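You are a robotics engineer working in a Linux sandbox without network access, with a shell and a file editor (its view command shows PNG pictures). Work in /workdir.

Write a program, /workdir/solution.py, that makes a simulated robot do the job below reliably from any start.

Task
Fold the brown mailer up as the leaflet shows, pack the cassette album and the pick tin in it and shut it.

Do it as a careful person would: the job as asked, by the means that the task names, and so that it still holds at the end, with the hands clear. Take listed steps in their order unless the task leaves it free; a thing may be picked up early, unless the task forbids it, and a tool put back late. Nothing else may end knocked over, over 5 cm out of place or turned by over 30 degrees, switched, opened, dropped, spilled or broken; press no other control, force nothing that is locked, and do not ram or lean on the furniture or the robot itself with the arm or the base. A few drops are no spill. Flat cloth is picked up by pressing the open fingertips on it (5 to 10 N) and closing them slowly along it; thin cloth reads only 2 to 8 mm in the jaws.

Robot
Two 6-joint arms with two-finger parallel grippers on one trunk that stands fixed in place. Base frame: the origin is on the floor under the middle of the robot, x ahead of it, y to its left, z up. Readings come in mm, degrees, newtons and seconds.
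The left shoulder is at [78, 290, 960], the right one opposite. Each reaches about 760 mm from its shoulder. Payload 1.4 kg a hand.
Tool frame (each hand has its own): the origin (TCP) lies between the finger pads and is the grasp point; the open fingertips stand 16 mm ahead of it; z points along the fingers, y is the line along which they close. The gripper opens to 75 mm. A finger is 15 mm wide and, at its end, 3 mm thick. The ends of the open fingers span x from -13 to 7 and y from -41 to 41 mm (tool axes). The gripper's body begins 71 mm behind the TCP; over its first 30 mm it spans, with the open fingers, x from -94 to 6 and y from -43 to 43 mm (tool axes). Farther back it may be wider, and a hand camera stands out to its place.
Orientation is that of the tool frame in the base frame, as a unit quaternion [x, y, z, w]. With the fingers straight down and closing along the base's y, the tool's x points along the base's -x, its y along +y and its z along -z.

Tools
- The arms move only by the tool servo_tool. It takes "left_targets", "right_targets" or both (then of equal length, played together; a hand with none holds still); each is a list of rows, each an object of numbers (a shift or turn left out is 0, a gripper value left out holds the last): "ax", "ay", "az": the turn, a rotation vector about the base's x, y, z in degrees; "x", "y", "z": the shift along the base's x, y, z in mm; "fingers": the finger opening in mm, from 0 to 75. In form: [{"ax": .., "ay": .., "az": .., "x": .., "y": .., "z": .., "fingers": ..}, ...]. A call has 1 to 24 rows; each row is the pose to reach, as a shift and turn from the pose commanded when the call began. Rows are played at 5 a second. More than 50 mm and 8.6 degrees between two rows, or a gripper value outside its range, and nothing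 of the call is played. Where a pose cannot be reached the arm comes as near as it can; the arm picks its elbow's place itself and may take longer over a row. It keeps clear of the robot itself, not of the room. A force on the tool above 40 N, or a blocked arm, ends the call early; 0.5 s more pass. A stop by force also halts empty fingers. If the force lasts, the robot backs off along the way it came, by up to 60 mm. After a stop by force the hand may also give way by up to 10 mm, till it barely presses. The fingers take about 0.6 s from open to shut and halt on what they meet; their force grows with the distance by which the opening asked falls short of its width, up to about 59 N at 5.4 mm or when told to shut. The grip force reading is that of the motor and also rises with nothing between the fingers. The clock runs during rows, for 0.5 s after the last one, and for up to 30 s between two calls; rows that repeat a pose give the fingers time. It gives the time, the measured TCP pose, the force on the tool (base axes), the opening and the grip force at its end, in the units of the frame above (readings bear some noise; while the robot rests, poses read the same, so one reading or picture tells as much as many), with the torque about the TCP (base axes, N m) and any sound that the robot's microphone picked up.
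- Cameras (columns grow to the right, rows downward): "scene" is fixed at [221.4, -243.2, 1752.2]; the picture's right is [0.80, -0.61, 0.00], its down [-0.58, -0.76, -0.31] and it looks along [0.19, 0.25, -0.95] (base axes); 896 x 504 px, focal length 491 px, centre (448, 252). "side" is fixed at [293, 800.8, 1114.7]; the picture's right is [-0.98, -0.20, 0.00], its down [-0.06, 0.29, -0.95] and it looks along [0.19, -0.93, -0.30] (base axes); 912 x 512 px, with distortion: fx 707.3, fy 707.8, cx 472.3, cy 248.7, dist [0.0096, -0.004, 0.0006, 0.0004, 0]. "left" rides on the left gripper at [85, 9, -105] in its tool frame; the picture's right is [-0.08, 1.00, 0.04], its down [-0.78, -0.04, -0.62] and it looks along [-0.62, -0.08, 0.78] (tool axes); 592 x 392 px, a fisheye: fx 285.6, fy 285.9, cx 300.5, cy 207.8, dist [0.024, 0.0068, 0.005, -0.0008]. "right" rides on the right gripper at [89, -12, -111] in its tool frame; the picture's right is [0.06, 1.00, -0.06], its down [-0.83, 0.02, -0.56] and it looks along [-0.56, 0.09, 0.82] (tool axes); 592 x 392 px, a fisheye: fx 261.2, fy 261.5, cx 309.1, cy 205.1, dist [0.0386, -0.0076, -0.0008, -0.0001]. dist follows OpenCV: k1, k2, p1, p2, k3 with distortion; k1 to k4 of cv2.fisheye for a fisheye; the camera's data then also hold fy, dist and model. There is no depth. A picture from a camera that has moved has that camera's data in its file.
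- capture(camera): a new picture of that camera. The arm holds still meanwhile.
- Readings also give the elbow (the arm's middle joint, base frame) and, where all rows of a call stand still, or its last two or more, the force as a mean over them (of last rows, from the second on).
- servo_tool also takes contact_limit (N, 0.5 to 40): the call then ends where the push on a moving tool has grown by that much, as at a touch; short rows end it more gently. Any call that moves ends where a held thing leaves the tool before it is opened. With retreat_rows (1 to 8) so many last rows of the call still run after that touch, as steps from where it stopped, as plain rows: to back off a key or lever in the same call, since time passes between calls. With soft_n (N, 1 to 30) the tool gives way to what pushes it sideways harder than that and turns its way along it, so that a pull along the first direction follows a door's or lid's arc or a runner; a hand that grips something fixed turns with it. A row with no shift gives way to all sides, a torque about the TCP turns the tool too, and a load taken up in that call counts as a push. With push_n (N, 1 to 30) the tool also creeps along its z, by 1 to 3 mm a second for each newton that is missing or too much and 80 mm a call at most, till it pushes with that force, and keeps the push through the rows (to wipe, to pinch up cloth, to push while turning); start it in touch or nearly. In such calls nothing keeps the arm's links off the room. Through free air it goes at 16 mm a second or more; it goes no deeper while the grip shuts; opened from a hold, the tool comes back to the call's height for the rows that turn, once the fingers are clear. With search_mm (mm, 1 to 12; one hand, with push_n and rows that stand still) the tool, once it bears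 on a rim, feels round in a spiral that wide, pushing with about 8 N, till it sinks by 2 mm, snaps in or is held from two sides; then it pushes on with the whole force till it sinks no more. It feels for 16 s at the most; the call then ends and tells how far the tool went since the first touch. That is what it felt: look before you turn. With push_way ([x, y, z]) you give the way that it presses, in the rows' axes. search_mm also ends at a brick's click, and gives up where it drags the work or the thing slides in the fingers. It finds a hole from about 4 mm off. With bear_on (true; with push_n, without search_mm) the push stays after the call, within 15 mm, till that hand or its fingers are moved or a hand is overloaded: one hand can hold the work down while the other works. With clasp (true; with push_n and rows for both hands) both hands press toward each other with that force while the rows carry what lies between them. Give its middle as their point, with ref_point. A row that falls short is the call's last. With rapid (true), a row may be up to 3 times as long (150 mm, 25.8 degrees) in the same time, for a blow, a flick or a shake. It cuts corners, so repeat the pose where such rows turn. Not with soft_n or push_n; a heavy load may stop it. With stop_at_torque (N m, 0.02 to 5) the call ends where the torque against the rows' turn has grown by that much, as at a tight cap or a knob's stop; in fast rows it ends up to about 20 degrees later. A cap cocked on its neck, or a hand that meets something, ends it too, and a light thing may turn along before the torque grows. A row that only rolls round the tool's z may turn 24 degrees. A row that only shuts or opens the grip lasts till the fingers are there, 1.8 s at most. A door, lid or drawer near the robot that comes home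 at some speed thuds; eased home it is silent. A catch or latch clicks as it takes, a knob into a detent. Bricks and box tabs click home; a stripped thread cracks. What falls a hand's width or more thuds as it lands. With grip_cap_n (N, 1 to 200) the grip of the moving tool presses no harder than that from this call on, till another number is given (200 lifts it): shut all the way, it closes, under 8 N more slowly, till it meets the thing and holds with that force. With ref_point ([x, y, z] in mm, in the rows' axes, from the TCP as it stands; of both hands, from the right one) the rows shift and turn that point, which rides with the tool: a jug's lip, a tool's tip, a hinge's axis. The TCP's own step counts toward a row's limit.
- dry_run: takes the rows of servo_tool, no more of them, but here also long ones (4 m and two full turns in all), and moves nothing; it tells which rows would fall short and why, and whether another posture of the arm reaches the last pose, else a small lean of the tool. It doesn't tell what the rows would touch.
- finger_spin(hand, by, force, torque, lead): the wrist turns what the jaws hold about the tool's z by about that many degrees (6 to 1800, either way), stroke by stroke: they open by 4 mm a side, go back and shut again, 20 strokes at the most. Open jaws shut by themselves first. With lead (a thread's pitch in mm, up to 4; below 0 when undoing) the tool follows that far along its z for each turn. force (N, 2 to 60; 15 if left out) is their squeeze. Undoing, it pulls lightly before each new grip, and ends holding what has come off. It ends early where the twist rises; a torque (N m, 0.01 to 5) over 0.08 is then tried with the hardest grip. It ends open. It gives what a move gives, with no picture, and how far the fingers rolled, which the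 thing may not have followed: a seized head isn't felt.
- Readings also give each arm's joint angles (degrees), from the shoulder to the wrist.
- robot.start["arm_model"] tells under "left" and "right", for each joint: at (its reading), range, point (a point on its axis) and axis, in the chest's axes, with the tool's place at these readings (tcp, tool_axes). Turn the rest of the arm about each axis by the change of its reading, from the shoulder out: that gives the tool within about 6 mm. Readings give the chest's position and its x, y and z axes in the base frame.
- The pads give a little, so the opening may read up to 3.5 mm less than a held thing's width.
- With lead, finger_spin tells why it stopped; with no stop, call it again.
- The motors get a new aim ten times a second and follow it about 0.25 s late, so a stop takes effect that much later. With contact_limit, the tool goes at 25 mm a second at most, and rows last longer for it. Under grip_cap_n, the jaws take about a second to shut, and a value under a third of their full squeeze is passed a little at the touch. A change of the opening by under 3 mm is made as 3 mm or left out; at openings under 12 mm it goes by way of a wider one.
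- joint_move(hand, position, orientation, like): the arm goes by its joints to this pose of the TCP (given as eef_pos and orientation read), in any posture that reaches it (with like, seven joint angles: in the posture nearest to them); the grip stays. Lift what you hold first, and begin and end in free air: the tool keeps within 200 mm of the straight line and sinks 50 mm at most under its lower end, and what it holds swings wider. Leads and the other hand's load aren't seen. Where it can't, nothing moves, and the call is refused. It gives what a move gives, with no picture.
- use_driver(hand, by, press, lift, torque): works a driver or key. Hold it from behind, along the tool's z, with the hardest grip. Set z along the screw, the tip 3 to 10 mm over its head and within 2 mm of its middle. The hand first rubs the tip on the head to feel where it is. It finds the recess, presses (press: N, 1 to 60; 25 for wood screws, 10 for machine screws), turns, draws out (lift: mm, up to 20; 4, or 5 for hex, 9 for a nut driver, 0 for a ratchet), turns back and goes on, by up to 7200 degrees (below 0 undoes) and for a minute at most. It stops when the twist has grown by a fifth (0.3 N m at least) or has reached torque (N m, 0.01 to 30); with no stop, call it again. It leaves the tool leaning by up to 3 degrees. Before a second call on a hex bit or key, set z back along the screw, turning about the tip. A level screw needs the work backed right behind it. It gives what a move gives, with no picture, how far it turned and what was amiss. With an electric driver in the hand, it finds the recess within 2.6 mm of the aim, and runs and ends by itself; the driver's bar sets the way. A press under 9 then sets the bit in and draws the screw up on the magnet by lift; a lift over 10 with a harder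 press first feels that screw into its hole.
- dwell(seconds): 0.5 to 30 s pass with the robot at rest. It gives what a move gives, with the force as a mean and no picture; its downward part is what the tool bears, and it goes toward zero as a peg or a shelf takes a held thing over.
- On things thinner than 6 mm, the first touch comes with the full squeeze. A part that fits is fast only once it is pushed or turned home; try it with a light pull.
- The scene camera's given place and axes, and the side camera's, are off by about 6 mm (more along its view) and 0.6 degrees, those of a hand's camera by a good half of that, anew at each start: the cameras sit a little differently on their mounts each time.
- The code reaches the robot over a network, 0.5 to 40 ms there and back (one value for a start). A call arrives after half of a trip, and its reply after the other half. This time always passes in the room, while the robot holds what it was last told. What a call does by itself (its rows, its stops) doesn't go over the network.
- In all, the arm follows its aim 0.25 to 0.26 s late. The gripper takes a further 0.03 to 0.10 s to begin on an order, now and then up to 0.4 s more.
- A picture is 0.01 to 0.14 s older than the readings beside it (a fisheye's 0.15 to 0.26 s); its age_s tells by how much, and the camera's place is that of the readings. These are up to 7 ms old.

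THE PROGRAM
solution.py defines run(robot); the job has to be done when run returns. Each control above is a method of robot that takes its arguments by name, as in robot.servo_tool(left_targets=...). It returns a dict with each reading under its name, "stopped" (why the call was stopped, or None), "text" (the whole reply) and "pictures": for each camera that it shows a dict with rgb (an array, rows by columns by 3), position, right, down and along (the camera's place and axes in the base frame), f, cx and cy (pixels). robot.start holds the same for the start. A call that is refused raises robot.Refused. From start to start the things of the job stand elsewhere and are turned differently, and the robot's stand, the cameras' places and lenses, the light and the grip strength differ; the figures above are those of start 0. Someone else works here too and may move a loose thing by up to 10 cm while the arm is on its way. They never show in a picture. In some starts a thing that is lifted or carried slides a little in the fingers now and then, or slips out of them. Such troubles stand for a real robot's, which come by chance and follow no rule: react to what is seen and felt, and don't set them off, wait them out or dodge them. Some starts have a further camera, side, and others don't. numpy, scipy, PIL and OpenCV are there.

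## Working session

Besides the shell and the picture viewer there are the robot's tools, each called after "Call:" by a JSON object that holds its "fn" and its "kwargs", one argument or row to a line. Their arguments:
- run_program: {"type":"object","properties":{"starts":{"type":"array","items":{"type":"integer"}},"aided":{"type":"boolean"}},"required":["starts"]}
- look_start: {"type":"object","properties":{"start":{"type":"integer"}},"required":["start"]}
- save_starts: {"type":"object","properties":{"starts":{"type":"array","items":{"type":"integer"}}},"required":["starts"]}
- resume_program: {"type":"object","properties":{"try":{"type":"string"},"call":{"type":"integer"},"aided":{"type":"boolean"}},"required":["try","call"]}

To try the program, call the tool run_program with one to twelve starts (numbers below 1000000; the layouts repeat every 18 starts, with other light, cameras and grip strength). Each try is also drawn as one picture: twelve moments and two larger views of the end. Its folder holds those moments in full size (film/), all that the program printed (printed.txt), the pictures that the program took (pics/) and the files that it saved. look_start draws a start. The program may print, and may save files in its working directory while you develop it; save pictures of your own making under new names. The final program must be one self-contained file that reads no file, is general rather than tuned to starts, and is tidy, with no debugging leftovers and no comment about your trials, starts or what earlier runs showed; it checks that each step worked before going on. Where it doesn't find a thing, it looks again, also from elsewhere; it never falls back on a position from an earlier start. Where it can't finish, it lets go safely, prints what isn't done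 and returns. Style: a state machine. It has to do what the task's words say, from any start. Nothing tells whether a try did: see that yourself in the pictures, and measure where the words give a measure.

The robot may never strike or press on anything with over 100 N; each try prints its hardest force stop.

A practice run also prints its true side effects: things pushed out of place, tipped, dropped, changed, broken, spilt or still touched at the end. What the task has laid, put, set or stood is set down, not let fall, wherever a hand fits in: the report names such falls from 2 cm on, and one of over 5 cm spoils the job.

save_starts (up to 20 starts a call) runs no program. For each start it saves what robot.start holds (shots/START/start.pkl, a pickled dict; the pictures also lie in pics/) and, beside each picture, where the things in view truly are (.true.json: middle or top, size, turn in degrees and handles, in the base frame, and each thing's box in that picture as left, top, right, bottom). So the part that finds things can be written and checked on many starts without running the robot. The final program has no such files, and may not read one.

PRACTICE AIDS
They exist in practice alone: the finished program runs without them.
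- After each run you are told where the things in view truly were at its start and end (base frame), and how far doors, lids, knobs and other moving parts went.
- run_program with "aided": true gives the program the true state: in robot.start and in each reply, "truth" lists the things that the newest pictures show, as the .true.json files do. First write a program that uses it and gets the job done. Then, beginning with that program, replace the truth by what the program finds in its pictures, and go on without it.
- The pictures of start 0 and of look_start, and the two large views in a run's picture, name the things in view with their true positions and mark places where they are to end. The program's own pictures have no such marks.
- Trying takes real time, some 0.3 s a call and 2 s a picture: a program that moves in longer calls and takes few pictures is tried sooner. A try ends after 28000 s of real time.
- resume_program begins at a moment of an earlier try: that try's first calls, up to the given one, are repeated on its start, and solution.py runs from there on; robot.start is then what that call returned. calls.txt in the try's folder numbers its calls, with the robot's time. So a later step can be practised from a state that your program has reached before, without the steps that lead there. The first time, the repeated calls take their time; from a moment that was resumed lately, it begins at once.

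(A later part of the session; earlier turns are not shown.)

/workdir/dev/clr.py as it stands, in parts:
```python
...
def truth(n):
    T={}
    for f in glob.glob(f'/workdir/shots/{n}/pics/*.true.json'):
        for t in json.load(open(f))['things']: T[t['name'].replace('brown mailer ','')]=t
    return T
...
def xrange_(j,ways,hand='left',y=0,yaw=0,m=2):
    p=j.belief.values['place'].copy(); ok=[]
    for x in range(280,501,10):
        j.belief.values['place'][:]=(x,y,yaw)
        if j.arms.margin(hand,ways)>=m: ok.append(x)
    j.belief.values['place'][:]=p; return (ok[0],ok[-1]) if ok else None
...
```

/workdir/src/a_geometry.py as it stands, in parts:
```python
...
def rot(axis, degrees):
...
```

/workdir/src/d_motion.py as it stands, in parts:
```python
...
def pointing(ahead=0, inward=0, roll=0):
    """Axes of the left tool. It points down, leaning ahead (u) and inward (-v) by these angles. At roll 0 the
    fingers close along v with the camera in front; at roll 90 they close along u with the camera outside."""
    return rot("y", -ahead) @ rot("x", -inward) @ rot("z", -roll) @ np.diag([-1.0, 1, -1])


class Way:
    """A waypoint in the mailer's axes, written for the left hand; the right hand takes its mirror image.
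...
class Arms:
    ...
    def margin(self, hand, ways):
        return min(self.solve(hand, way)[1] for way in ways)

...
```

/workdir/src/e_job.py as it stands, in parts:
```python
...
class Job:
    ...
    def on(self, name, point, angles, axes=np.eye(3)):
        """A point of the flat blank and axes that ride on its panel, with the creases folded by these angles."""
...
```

View /workdir/v/a.png

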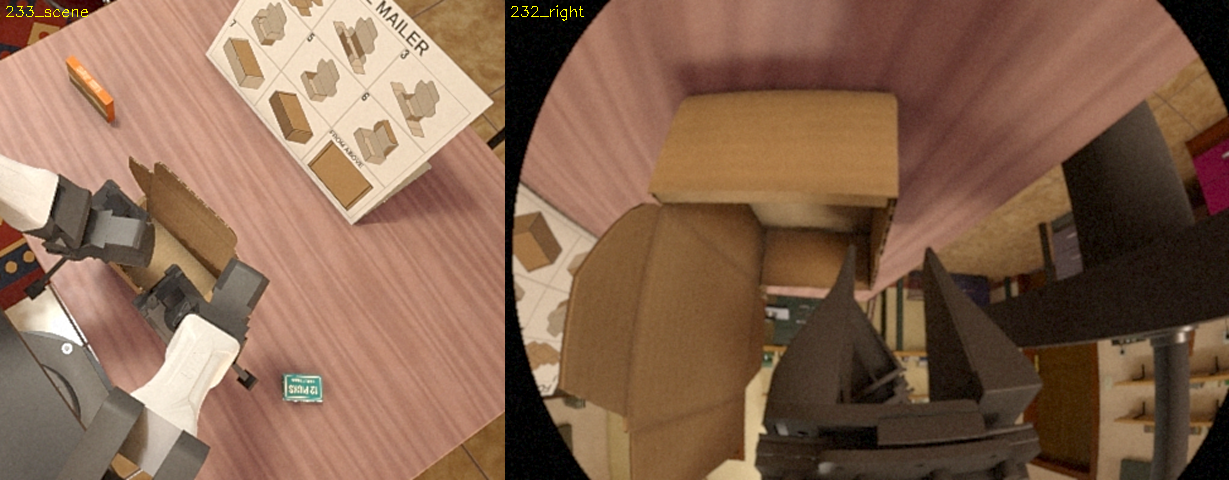

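```bash
cd /workdir
python3 - <<'P'
from dev.clr import *
j=job((405,0,0),(98,56.5,58.5)); a,b,h=j.belief['size']; end=3*b+h-6
for inw in (0,20,35,50):
    print('inw',inw,[(T,xrange_(j,[Way(j.on('tuck',(end+22,35,1.5),(89,0,T))[0],pointing(T,inw,90),0)])) for T in (0,30,60,75,90,105,120,135)])
    print('  lid',[(L,xrange_(j,[Way(j.on('lid',(end-40,0,1.5),(89,L))[0],pointing(L,inw,90),0)])) for L in (0,30,45,60,70)])
print('cassette place',[(l,xrange_(j,[Way((10,0,40),pointing(l,0,90))])) for l in (30,40,45,50)])
for n in range(18):
    T=truth(n); c=T['cassette album']; t=T['pick tin']; tab=c['foot_top_z'][0]; j=job((0,0,0),table=tab)
    mc=[round(j.arms.margin('left',[Way((*c['centre'][:2],z),rot('z',c['yaw']+90)@pointing(l,0,90)) for z in (45,110)])) for l in (0,8,16)]
    o=[]
    for k in range(4):
        yaw=(-t['yaw']+90*k+180)%360-180
        if abs(yaw)<135: o.append((yaw,k%2,round(j.arms.margin('right',[Way((t['centre'][0],-t['centre'][1],z),rot('z',yaw)@pointing(35)) for z in (4,90)]))))
    print(n,mc,o)
P
```

```text
inw 0 [(0, (280, 330)), (30, (280, 500)), (60, (280, 500)), (75, (280, 500)), (90, (380, 500)), (105, None), (120, None), (135, None)]
  lid [(0, (280, 360)), (30, (280, 500)), (45, (280, 500)), (60, (300, 500)), (70, (370, 500))]
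inw 20 [(0, (280, 420)), (30, (280, 500)), (60, (280, 500)), (75, (280, 500)), (90, (470, 500)), (105, None), (120, None), (135, None)]
  lid [(0, (280, 430)), (30, (280, 500)), (45, (280, 500)), (60, (310, 500)), (70, (400, 500))]
inw 35 [(0, (280, 460)), (30, (280, 500)), (60, (280, 500)), (75, (280, 500)), (90, (500, 500)), (105, None), (120, None), (135, None)]
  lid [(0, (280, 480)), (30, (280, 500)), (45, (280, 500)), (60, (320, 500)), (70, (420, 500))]
inw 50 [(0, (280, 490)), (30, (280, 500)), (60, (280, 500)), (75, (300, 500)), (90, (500, 500)), (105, None), (120, None), (135, None)]
  lid [(0, (280, 500)), (30, (280, 500)), (45, (280, 500)), (60, (320, 500)), (70, (450, 500))]
cassette place [(30, (280, 500)), (40, (280, 500)), (45, (280, 500)), (50, (310, 500))]
0 [22, 36, 36] [(-50.0, 1, 58), (40.0, 0, 54), (130.0, 1, -21)]
1 [-17, 16, 35] [(-128.0, 1, -140), (-38.0, 0, 11), (52.0, 1, 35)]
2 [33, 44, 44] [(80.0, 0, 24), (-100.0, 0, 10), (-10.0, 1, 52)]
3 [31, 31, 31] [(-129.0, 0, -26), (-39.0, 1, 54), (51.0, 0, 57)]
4 [24, 24, 24] [(-59.0, 1, 35), (31.0, 0, 64), (121.0, 1, -8)]
5 [31, 42, 48] [(48.0, 0, 32), (-132.0, 0, -49), (-42.0, 1, 32)]
6 [20, 26, 26] [(27.0, 0, 45), (117.0, 1, -17), (-63.0, 1, 54)]
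7 [34, 45, 48] [(-109.0, 0, -22), (-19.0, 1, 59), (71.0, 0, 58)]
8 [23, 35, 47] [(98.0, 0, -41), (-82.0, 0, 12), (8.0, 1, 67)]
9 [29, 41, 48] [(33.0, 0, 62), (123.0, 1, -8), (-57.0, 1, 41)]
10 [23, 33, 33] [(95.0, 0, -46), (-85.0, 0, -1), (5.0, 1, 67)]
11 [30, 30, 30] [(-56.0, 0, 56), (34.0, 1, 49), (124.0, 0, -18)]
12 [9, 8, 7] [(22.0, 0, 55), (112.0, 1, 2), (-68.0, 1, 33)]
13 [23, 35, 35] [(-12.0, 0, 62), (78.0, 1, 24), (-102.0, 1, 8)]
14 [33, 33, 33] [(-67.0, 0, 12), (23.0, 1, 11), (113.0, 0, 14)]
15 [31, 41, 42] [(-108.0, 1, -20), (-18.0, 0, 67), (72.0, 1, 43)]
16 [31, 42, 43] [(-75.0, 0, -1), (15.0, 1, 1), (105.0, 0, 29)]
17 [28, 39, 50] [(106.0, 0, 32), (-74.0, 0, 1), (16.0, 1, 32)]
```

```bash
cd /workdir && cat src/e_job.py
```

```text
# ---------------------------------------------------------------- the job

OTHER = {"left": "right", "right": "left"}
PIN_FORCE = 16


class Job:
    def __init__(self, robot):
        self.robot, self.belief = robot, Belief()
        self.arms = Arms(robot, self.belief)

    # ------------------------------------------------------------ looking

    def take(self, camera):
        picture = self.robot.capture(camera=camera)["pictures"][camera]
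        return View(camera, picture, self.arms.joints(camera) if camera in HANDS else None)

    def look(self, *cameras, fingertips=False):
        """Brings the belief up to date from these cameras. Gives how many points of the mailer agree."""
        count = 0
        for camera in cameras:
            view = self.take(camera)
            if fingertips:
                self.belief.learn_fingertips(view, self.arms.readings[camera + "_finger_gap"])
            if camera in HANDS:
                self.belief.set(view.name, np.zeros(6), PLAY)
            count += len(self.belief.refine([view], (6, 3, 2), self.belief.search(view, (8, 4, 2)))[0])
            self.belief.drop(view.name)
        return count

    def check(self, cameras, folds):
        """Looks at the mailer after a step that should have left these folds at these angles, give or take."""
        self.belief.doubt("place", [3, 3, 1.5])
        for name, (angle, spread) in folds.items():
            self.belief.set(name, angle, spread)
        self.look(*cameras)

    # ------------------------------------------------------------ small moves

    def here(self, hand):
        return Way(*self.arms.tip(hand), self.arms.opening[hand])

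    def on(self, name, point, angles, axes=np.eye(3)):
        """A point of the flat blank and axes that ride on its panel, with the creases folded by these angles."""
        panels, point = cut_blank(self.belief["size"]), np.array(point, float)
        for angle in angles[::-1]:
            panel = panels[name]
            fold = turn(panel.axis * angle)
            point, axes, name = panel.pivot + fold @ (point - panel.pivot), fold @ axes, panel.parent
        return point, axes

    def against(self, name, edge, angles, axes, opening, depth=15, force=0):
        """One finger's inner face against a panel's outer side, reaching `depth` past this point of its edge."""
        point, panel_axes = self.on(name, (*edge, 0), angles)
        normal, inward = -panel_axes[:, 2], -panel_axes @ USUAL_BLANK[name].out
        finger = np.sign(axes[:, 1] @ (normal - UP))
        if axes[:, 2] @ normal > 0:
            along = np.cross(normal, inward)
            inward = unit(axes[:, 2] - along * (axes[:, 2] @ along))
        point = point + depth * inward + 1.5 * normal
        return Way([*point[:2], max(point[2], 6)], axes, opening, finger, -force * normal)

    def leaning(self, hand, path, least=0):
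        """The path, as a function of the tool's lean ahead, at the least lean that keeps it within reach."""
        leans = np.arange(least, least + 41, 4)
        margins = [min(self.arms.margin(hand, path(lean)), 5) for lean in leans]
        return path(leans[np.argmax(margins)])

    def travel(self, hand, way, height):
        """Up, across at this height at least, and down to the waypoint."""
        start = self.here(hand)
        self.arms.move({hand: [start.shifted(z=max(height - start.tip[2], 0)),
                               way.shifted(z=max(height - way.tip[2], 0)), way]}, hold=3)
        self.arms.settle(hand)

    def parked(self, hand):
        point = np.array([280, SIDE[hand] * 420, 930])
        return Way(*self.arms.from_room(hand, point, pointing()), WIDE)

    def pin(self, hand, way, height=40):
        """Presses the card onto the table with both fingertips."""
        self.travel(hand, way.shifted(z=12), height)
        self.arms.move({hand: [way, way.pressing(z=-PIN_FORCE)]}, 6, hold=3)

    def unpin(self, hand, height=30):
        way = self.here(hand)
        self.arms.move({hand: [way, way.shifted(z=6), way.shifted(z=height)]}, 20)

    def hook(self, hand, hinge, out, length, axes, push=7, opening=30, top=60):
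        """Sets a fingertip on the table by a flat panel's edge, presses on the edge and eases it up
        so far that it stays clear of the table."""
        hinge, out = np.array([*hinge, 0.0]), np.array([*out, 0.0])
        finger, axes = np.sign(axes[:, 1] @ out), turn(7 * np.cross(UP, out)) @ axes

        def at(radius, rise, push=0, down=0):
            return Way(hinge + radius * (out * cos(rise) + UP * sin(rise)), axes, opening, finger, -push * out - down * UP)

        self.travel(hand, at(length + 4, 0).shifted(z=12), 60)
        self.arms.move({hand: [at(length + 4, 0, 0, 4)]}, 5, hold=2)
        hinge[2] = np.clip(self.arms.tip(hand)[0][2] - at(length, 0).tip[2], -3, 2)
        self.arms.move({hand: [at(length + 4, 0, 0, 1), at(length, 0, 4, 1)]}, 4, hold=2)
        hinge += out * np.clip((self.arms.tip(hand)[0] - at(length, 0).tip) @ out, -6, 0)
        self.arms.move({hand: [at(length, 0, 4, 8), at(length, 0, push, 8), at(length, 0, push, 4), at(length, 0, push)]}, 3, hold=2)
        self.arms.move({hand: [at(length, rise, push * (1 - rise / 180)) for rise in np.linspace(10, top, 6)]}, 3, hold=5)
        self.arms.move({hand: [at(length, top).shifted(*(40 * out))]}, 8, hold=5)

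    # ------------------------------------------------------------ states

    def survey(self):
        self.arms.move({hand: [self.parked(hand)] for hand in HANDS}, hold=2)
        view = self.take("scene")
        self.belief.refine([view], (5, 3, 2, 2), self.belief.search(view, (5, 3, 2), 8000))

    def calibrate(self):
        stations = (((-20, 100, 160), 5, 10, 30), ((10, 90, 90), 0, 30, 90), ((140, 75, 70), 30, 0, 0),
                    ((110, 110, 125), 10, 45, 20), ((20, 140, 110), 5, -10, 70))
        for number, (point, ahead, inward, roll) in enumerate(stations):
            paths = {hand: self.leaning(hand, lambda lean: [Way(point, pointing(lean, inward, roll), WIDE)], ahead)
                     for hand in HANDS}
            self.arms.move(paths, hold=5)
            self.look(*HANDS, fingertips=number in (0, 2))

    def hook_wing(self):
        a, b, h = self.belief["size"]
        u = b + 1.83 * h + 9
        self.pin("left", self.leaning("left", lambda lean: [Way((u - 15, 40, CARD), pointing(lean), WIDE)], 5)[0])
        axes = self.leaning("right", lambda lean: [Way((u, a - 30, 50), pointing(lean))], 5)[0].axes
        self.hook("right", (u, a - 11), (0, 1), 0.83 * h, axes)
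        self.unpin("left")
        self.check(["right"], {"right wing": (20, 15)})

    def lift_lid(self):
        a, b, h = self.belief["size"]

        def grip(wall, lean, depth=22, opening=0):
            point = (b + 1.83 * h + 5, a - 11 + 0.83 * h - depth, CARD / 2)
            return Way(*self.on("left wing", point, (wall, 0, 40), rot("x", -90) @ pointing(lean)), opening)

        self.pin("left", Way((-12, 55, CARD), pointing(0, 20, 90), 65))
        ways = self.leaning("right", lambda lean: [grip(0, lean, 22, 36).shifted(v=28), grip(0, lean, 22, 36)]
                            + [grip(wall, lean) for wall in (10, 20, 30)], -8)
        lean = atan(ways[0].axes[0, 2], -ways[0].axes[0, 0])
        self.travel("right", ways[0], 50)
        self.arms.move({"right": ways[1:2]}, 10, hold=2)
        self.arms.grip("right", 0)
        rise = [grip(wall, lean) for wall in range(35, 86, 5)]
        rise = [way for k, way in enumerate(rise) if self.arms.margin("right", rise[:k + 1]) > 2]
        self.arms.move({"right": ways[2:] + rise}, 15, hold=12)
        self.arms.move({"right": rise[::-1] + ways[-1:]}, 15)
        self.unpin("left", 60)
        self.drag("right", ways[-1], [385, -35, 5])
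        self.arms.grip("right", 30)
        self.arms.move({"right": [grip(30, lean, -20, 30)]}, 15, hold=5)
        self.check(HANDS, {"right wing": (30, 8), "back": (25, 10), "lid": (0, 3)})

    def drag(self, hand, way, place):
        self.belief.set("place", place, [6, 4, 2])
        self.arms.move({hand: [way]}, 8, hold=2)

    def behind(self, wall, clear=5):
        """A fingertip behind the back wall's top corner, when the wall stands at this angle."""
        a, b, h = self.belief["size"]
        axes = rot("z", np.interp(wall, (30, 90, 120), (10, -6, 0))) @ pointing(0, np.interp(wall, (90, 150), (60, 40)))
        if wall >= 90:
            return Way(self.on("back", (b + h + 4, a - 29, -clear), [wall])[0], axes)
        return Way(self.on("back", (b + h + 14, a - 11, -clear), [wall])[0] + 21 * axes[:, 2], axes)

    def fold_back(self):
        b, behind = self.belief["size"][1], self.behind
        self.pin("left", Way((12 - b, -15, CARD), pointing(50, 0, 90)))
        under = behind(self.belief["back"] - 6)
        under.tip[2] = max(under.tip[2], 8)
        self.travel("right", under.shifted(v=70), 30)
        self.arms.move({"right": [under]}, 12)
        self.arms.move({"right": [behind(wall) for wall in range(40, 141, 10)] + [behind(150).pressing(-2, 0, -5)]}, 15, hold=20)
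        self.arms.move({"right": [behind(wall) for wall in range(140, 79, -10)] + [behind(78).shifted(v=80, z=40)]}, 15)
        self.unpin("left")
        self.check(["right", "scene"], {"back": (82, 10), "lid": (0, 6), "right wing": (30, 8), "right back ear": (0, 5)})

    def hold_front(self, hand):
        """Takes the front wall, stands it upright and presses it onto the table."""
        a, b, h = self.belief["size"]
        wall = self.belief["front"]

        def grip(wall, depth=28, opening=0):
            return self.front_grip(wall, a - 52, 38, 0, None, depth, opening)

        self.travel(hand, grip(wall, -12, 36), 85)
        self.arms.move({hand: [grip(wall, opening=36)]}, 12, hold=2)
        self.arms.grip(hand, 0)
        self.arms.move({hand: [grip(89), grip(89).pressing(z=-12)]}, 5, hold=2)
        self.belief.set("front", 88, 2)

    def front_grip(self, wall, v, inward, tilt=0, lean=None, depth=24, opening=0):
        """The left fingers about the front wall, which stands at this angle to the table."""
        a, b, h = self.belief["size"]
        reach = h - 1 - depth
        point = (b - 2 * b * cos(tilt) - reach * cos(wall), v, CARD / 2 + 2 * b * sin(tilt) + reach * sin(wall))
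        return Way(point, pointing(lean or 90 - wall, inward, 90), opening)

    def raise_front(self):
        """The right hand tips the mailer back by its lid; the left takes the front wall and bends it against the table."""
        a, b, h = self.belief["size"]
        back, lid = self.belief["back"], self.belief["lid"]

        def on_lid(tilt):
            return Way(self.on("lid", (3 * b + h - 18, 40, CARD + 4), (back - tilt, lid))[0], pointing(25, 20, 90))

        def grip(wall, *rest):
            return self.front_grip(wall, 30, 15, *rest)

        self.travel("left", grip(20, 20, 30, -12, 60), 60)
        self.travel("right", on_lid(-12).shifted(v=a + 30), 150)
        self.arms.move({"right": [on_lid(-12), on_lid(-4)]})
        self.arms.move({"right": [on_lid(tilt) for tilt in (0, 10, 20, 33)]}, 8)
        self.arms.move({"left": [grip(20, 20, 45, 24, 60)]}, 12, hold=2)
        self.arms.move({"left": [grip(20, 20, 50, 24, 20)]}, 5, hold=2)
        self.arms.move({"right": [on_lid(15), on_lid(0), on_lid(-12), on_lid(-12).shifted(v=a + 30)],
                        "left": [grip(32, 17, 50)]}, 10)
        self.arms.move({"left": [grip(50, 10), grip(60), grip(80), grip(110)]}, 12, hold=10)
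        self.arms.move({"left": [grip(80), grip(62)]}, 12, hold=2)
        self.arms.move({"left": [grip(62, 0, None, 24, 34), grip(62, 0, None, -15, 34)]}, 15, hold=5)
        self.check(["left"], {"front": (56, 10), "back": (back - 15, 8)})

    def fold_front(self):
        a, b, h = self.belief["size"]
        hold = Way((b - 22, 25, CARD), pointing(9, 36, 90))

        def before(wall, force=0):
            axes = pointing(*(np.interp(wall, (50, 110), keys) for keys in ((36, 48), (22, 36))), 90)
            return self.against("front", (1 - b - h, 37), [wall], axes, np.interp(wall, (110, 145), (34, 20)), 12, force)

        def sweep(walls, forces, hold_rows=0):
            ways = [before(wall, force) for wall, force in zip(walls, forces)]
            self.arms.move({"left": ways, "right": [hold.pressing(-0.8 * way.force[0], 0, -PIN_FORCE) for way in ways]}, 8, hold_rows)

        self.pin("right", hold, 85)
        self.travel("left", before(self.belief["front"] - 12), 60)
        sweep((60, 75, 90), (1, 2, 3), 2)
        sweep((100, 115, 130), (4, 5, 5), 2)
        sweep((145, 155), (5, 5), 20)
        sweep((145, 130, 115, 100, 85), (3, 2, 1, 0, 0))
        self.arms.move({"left": [before(75).shifted(-25, 0, 50)]}, 15, hold=5)
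        self.unpin("right", 80)
        self.check(["left"], {"front": (90, 10)})

    def fold_front_ear(self, hand):
        a, b, h = self.belief["size"]
        wall = self.belief["front"]

        def at(ear):
            axes = rot("z", np.interp(ear, (20, 90), (60, 15))) @ pointing(0, np.interp(ear, (20, 90), (30, 38)))
            return Way(self.on("left front ear", (-b - 27, a + 0.92 * b - 17, -3), (wall, ear))[0], axes, 60, 1)

        self.travel(hand, at(self.belief[hand + " front ear"] - 15), 85)
        self.arms.move({hand: [at(ear) for ear in range(0, 91, 15)]}, 15, hold=2)
        self.arms.move({hand: [at(ear) for ear in (105, 120, 135, 145, 156)]}, 15, hold=15)
        self.arms.move({hand: [at(ear) for ear in range(120, 44, -15)] + [at(45).shifted(z=55)]}, 15, hold=6)
        self.check([hand], {hand + " front ear": (80, 15), "front": (wall, 5)})

    def fold_back_ear(self, hand):
        a, b, h = self.belief["size"]
        wall = self.belief["back"]

        def at(ear):
            swing, lean = (np.interp(ear, (10, 50, 90, 130), keys) for keys in ((0, 5, 30, 60), (35, 50, 50, 42)))
            return Way(self.on("left back ear", (b + 24, a + 0.92 * b - 17, -6), (wall, ear))[0], rot("z", swing) @ pointing(0, lean))

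        self.travel(hand, at(-15).shifted(5, 45, 25), 85)
        self.arms.move({hand: [at(-15)]}, 20)
        self.arms.move({hand: [at(ear) for ear in range(0, 91, 15)]}, 15, hold=2)
        self.arms.move({hand: [at(ear) for ear in (105, 120, 135, 145, 156)]}, 15, hold=15)
        self.arms.move({hand: [at(ear) for ear in range(120, 44, -15)] + [at(45).shifted(-30, 50, 55)]}, 15, hold=6)
        self.check([hand], {hand + " back ear": (80, 15), "back": (wall, 5)})

    def hold_ear(self, hand, ear=72):
        """Takes the back ear and pulls the back wall upright by it, till the ear bears on the table."""
        a, b, h = self.belief["size"]
        back, now = self.belief["back"], self.belief[hand + " back ear"]

        def grip(wall, ear, height=0.4 * h, opening=0):
            axes = rot("y", 90) @ rot("z", -90) @ pointing(42)
            return Way(*self.on("left back ear", (b + height, a + 0.6 * b, CARD / 2), (wall, ear), axes), opening)

        self.travel(hand, grip(back, now, h + 8, 36), 85)
        self.arms.move({hand: [grip(back, now, opening=36)]}, 12, hold=2)
        self.arms.grip(hand, 0)
        self.arms.move({hand: [grip(90, ear), grip(92, ear).pressing(z=-6)]}, 5, hold=2)
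        eased = grip(87, ear).shifted(*(self.here(hand).tip - grip(92, ear).tip))
        self.arms.move({hand: [eased]}, 3, hold=2)

    def hook_side(self, hand):
        a, b, h = self.belief["size"]
        self.hook(hand, (0, a + h + 3), (0, 1), h - 0.5, pointing(10))
        self.check([hand], {hand + " outer": (6, 4), hand + " rim": (35, 10), hand + " inner": (12, 8)})

    def side_angles(self, hand):
        return [self.belief[f"{hand} {name}"] for name in ("outer", "rim", "inner")]

    def raise_side(self, hand):
        """Takes the side flap by its end and stands the outer wall up."""
        a, b, h = self.belief["size"]

        def grip(outer, inner, force=0, opening=0, depth=22):
            point = self.on("left inner", (-6, a + 2 * h + 2.5 - depth, CARD / 2), (outer, inner * 0.8, inner * 0.2))[0]
            return Way(point, rot("x", outer + inner - 90) @ pointing(20), opening, 0, rot("x", outer) @ UP * force)

        def under(angles, *rest):
            return self.against("left inner", (-6, a + 2 * h + 2.5), angles, grip(0, 47).axes, *rest)

        first = under(self.side_angles(hand), 36, 20)
        self.travel(hand, first.shifted(v=22), 60)
        self.arms.move({hand: [first, under((5, 34, 8), 30, 22, 1.5), grip(5, 42)]}, 5, hold=2)
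        self.arms.move({hand: [grip(20, 40, 2), grip(50, 30, 2), grip(70, 24, 2), grip(88, 22, 2)]}, 8, hold=5)
        self.arms.move({hand: [grip(70, 20, 1), grip(50, 20), grip(48, 20, 0, 36), grip(48, 20, 0, 36, -20)]}, 12, hold=5)
        self.check([hand], {hand + " outer": (47, 8), hand + " rim": (20, 8), hand + " inner": (0, 4)})

    def roll_side(self, hand):
        """Pushes the side flap over the ears till its inner wall is level."""
        a, b, h = self.belief["size"]

        def at(outer, inner, force=0, clear=2):
            axes = pointing(*(np.interp(outer + inner, (70, 120, 180), keys) for keys in ((15, 25, 32), (52, 25, 5))))
            point, panel = self.on("left inner", (-6, a + 2 * h - 20, -clear), (outer, inner * 0.65, inner * 0.35))
            return Way(point, axes, finger=-1, force=force * panel[:, 2])

        outer, rim, inner = self.side_angles(hand)
        self.travel(hand, at(outer, rim + inner, 0, 18), 135)
        self.arms.move({hand: [at(88, angle, 2) for angle in np.linspace(rim + inner + 15, 92, 4)]}, 8, hold=2)

    def tuck_side(self, hand):
        """With a finger to either side of the wall, folds the inner wall down and draws its tabs into their slots."""
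        a, b, h = self.belief["size"]

        def astride(inner, opening=None):
            depth, lean, room, push = (np.interp(inner, (95, 115, 132, 155), keys) for keys in
                                       ((24, 24, 22, 3), (-3, 0, 0, -10), (32, 28, 4, 3), (0.8, 0.5, 0, 0)))
            point = self.on("left inner", (-6, a + 2 * h + 2.5 - depth, -2), (89, inner / 2, inner / 2))[0]
            axes = pointing(32, lean)
            return Way(point, axes, opening or ([point[0], a + room, h] - point) @ axes[:, 1], -1, (0, -push, 0))

        self.arms.move({hand: [astride(95, NARROW), astride(95), astride(115)]}, 4, hold=2)
        self.arms.move({hand: [astride(inner) for inner in (124, 132)]}, 4, hold=2)
        self.arms.move({hand: [astride(inner) for inner in (142, 155)]}, 6, hold=2)
        shut = Way([*astride(180).tip[:2], 16], astride(180).axes, 8)
        self.arms.grip(hand, self.arms.opening[hand], 25)
        self.arms.move({hand: [shut]}, 2, hold=5)
        self.arms.grip(hand, 8, 8)
        self.arms.move({hand: [shut.shifted(z=-8)]}, 1.5, hold=2)
        self.arms.grip(hand, 30)
        self.arms.move({hand: [self.here(hand).shifted(-35, -12, 70)]}, 20, hold=5)
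        self.check([hand], {hand + " outer": (88, 4), hand + " rim": (82, 6), hand + " inner": (96, 6)})

    def let_go(self, hand, opening=32, back=55):
        """Opens the fingers and draws them back along their length."""
        self.arms.move({hand: [self.here(hand)]})
        self.arms.grip(hand, opening)
        way = self.here(hand)
        self.arms.move({hand: [way.shifted(*(-back * way.axes[:, 2]))]}, 20, hold=5)
```

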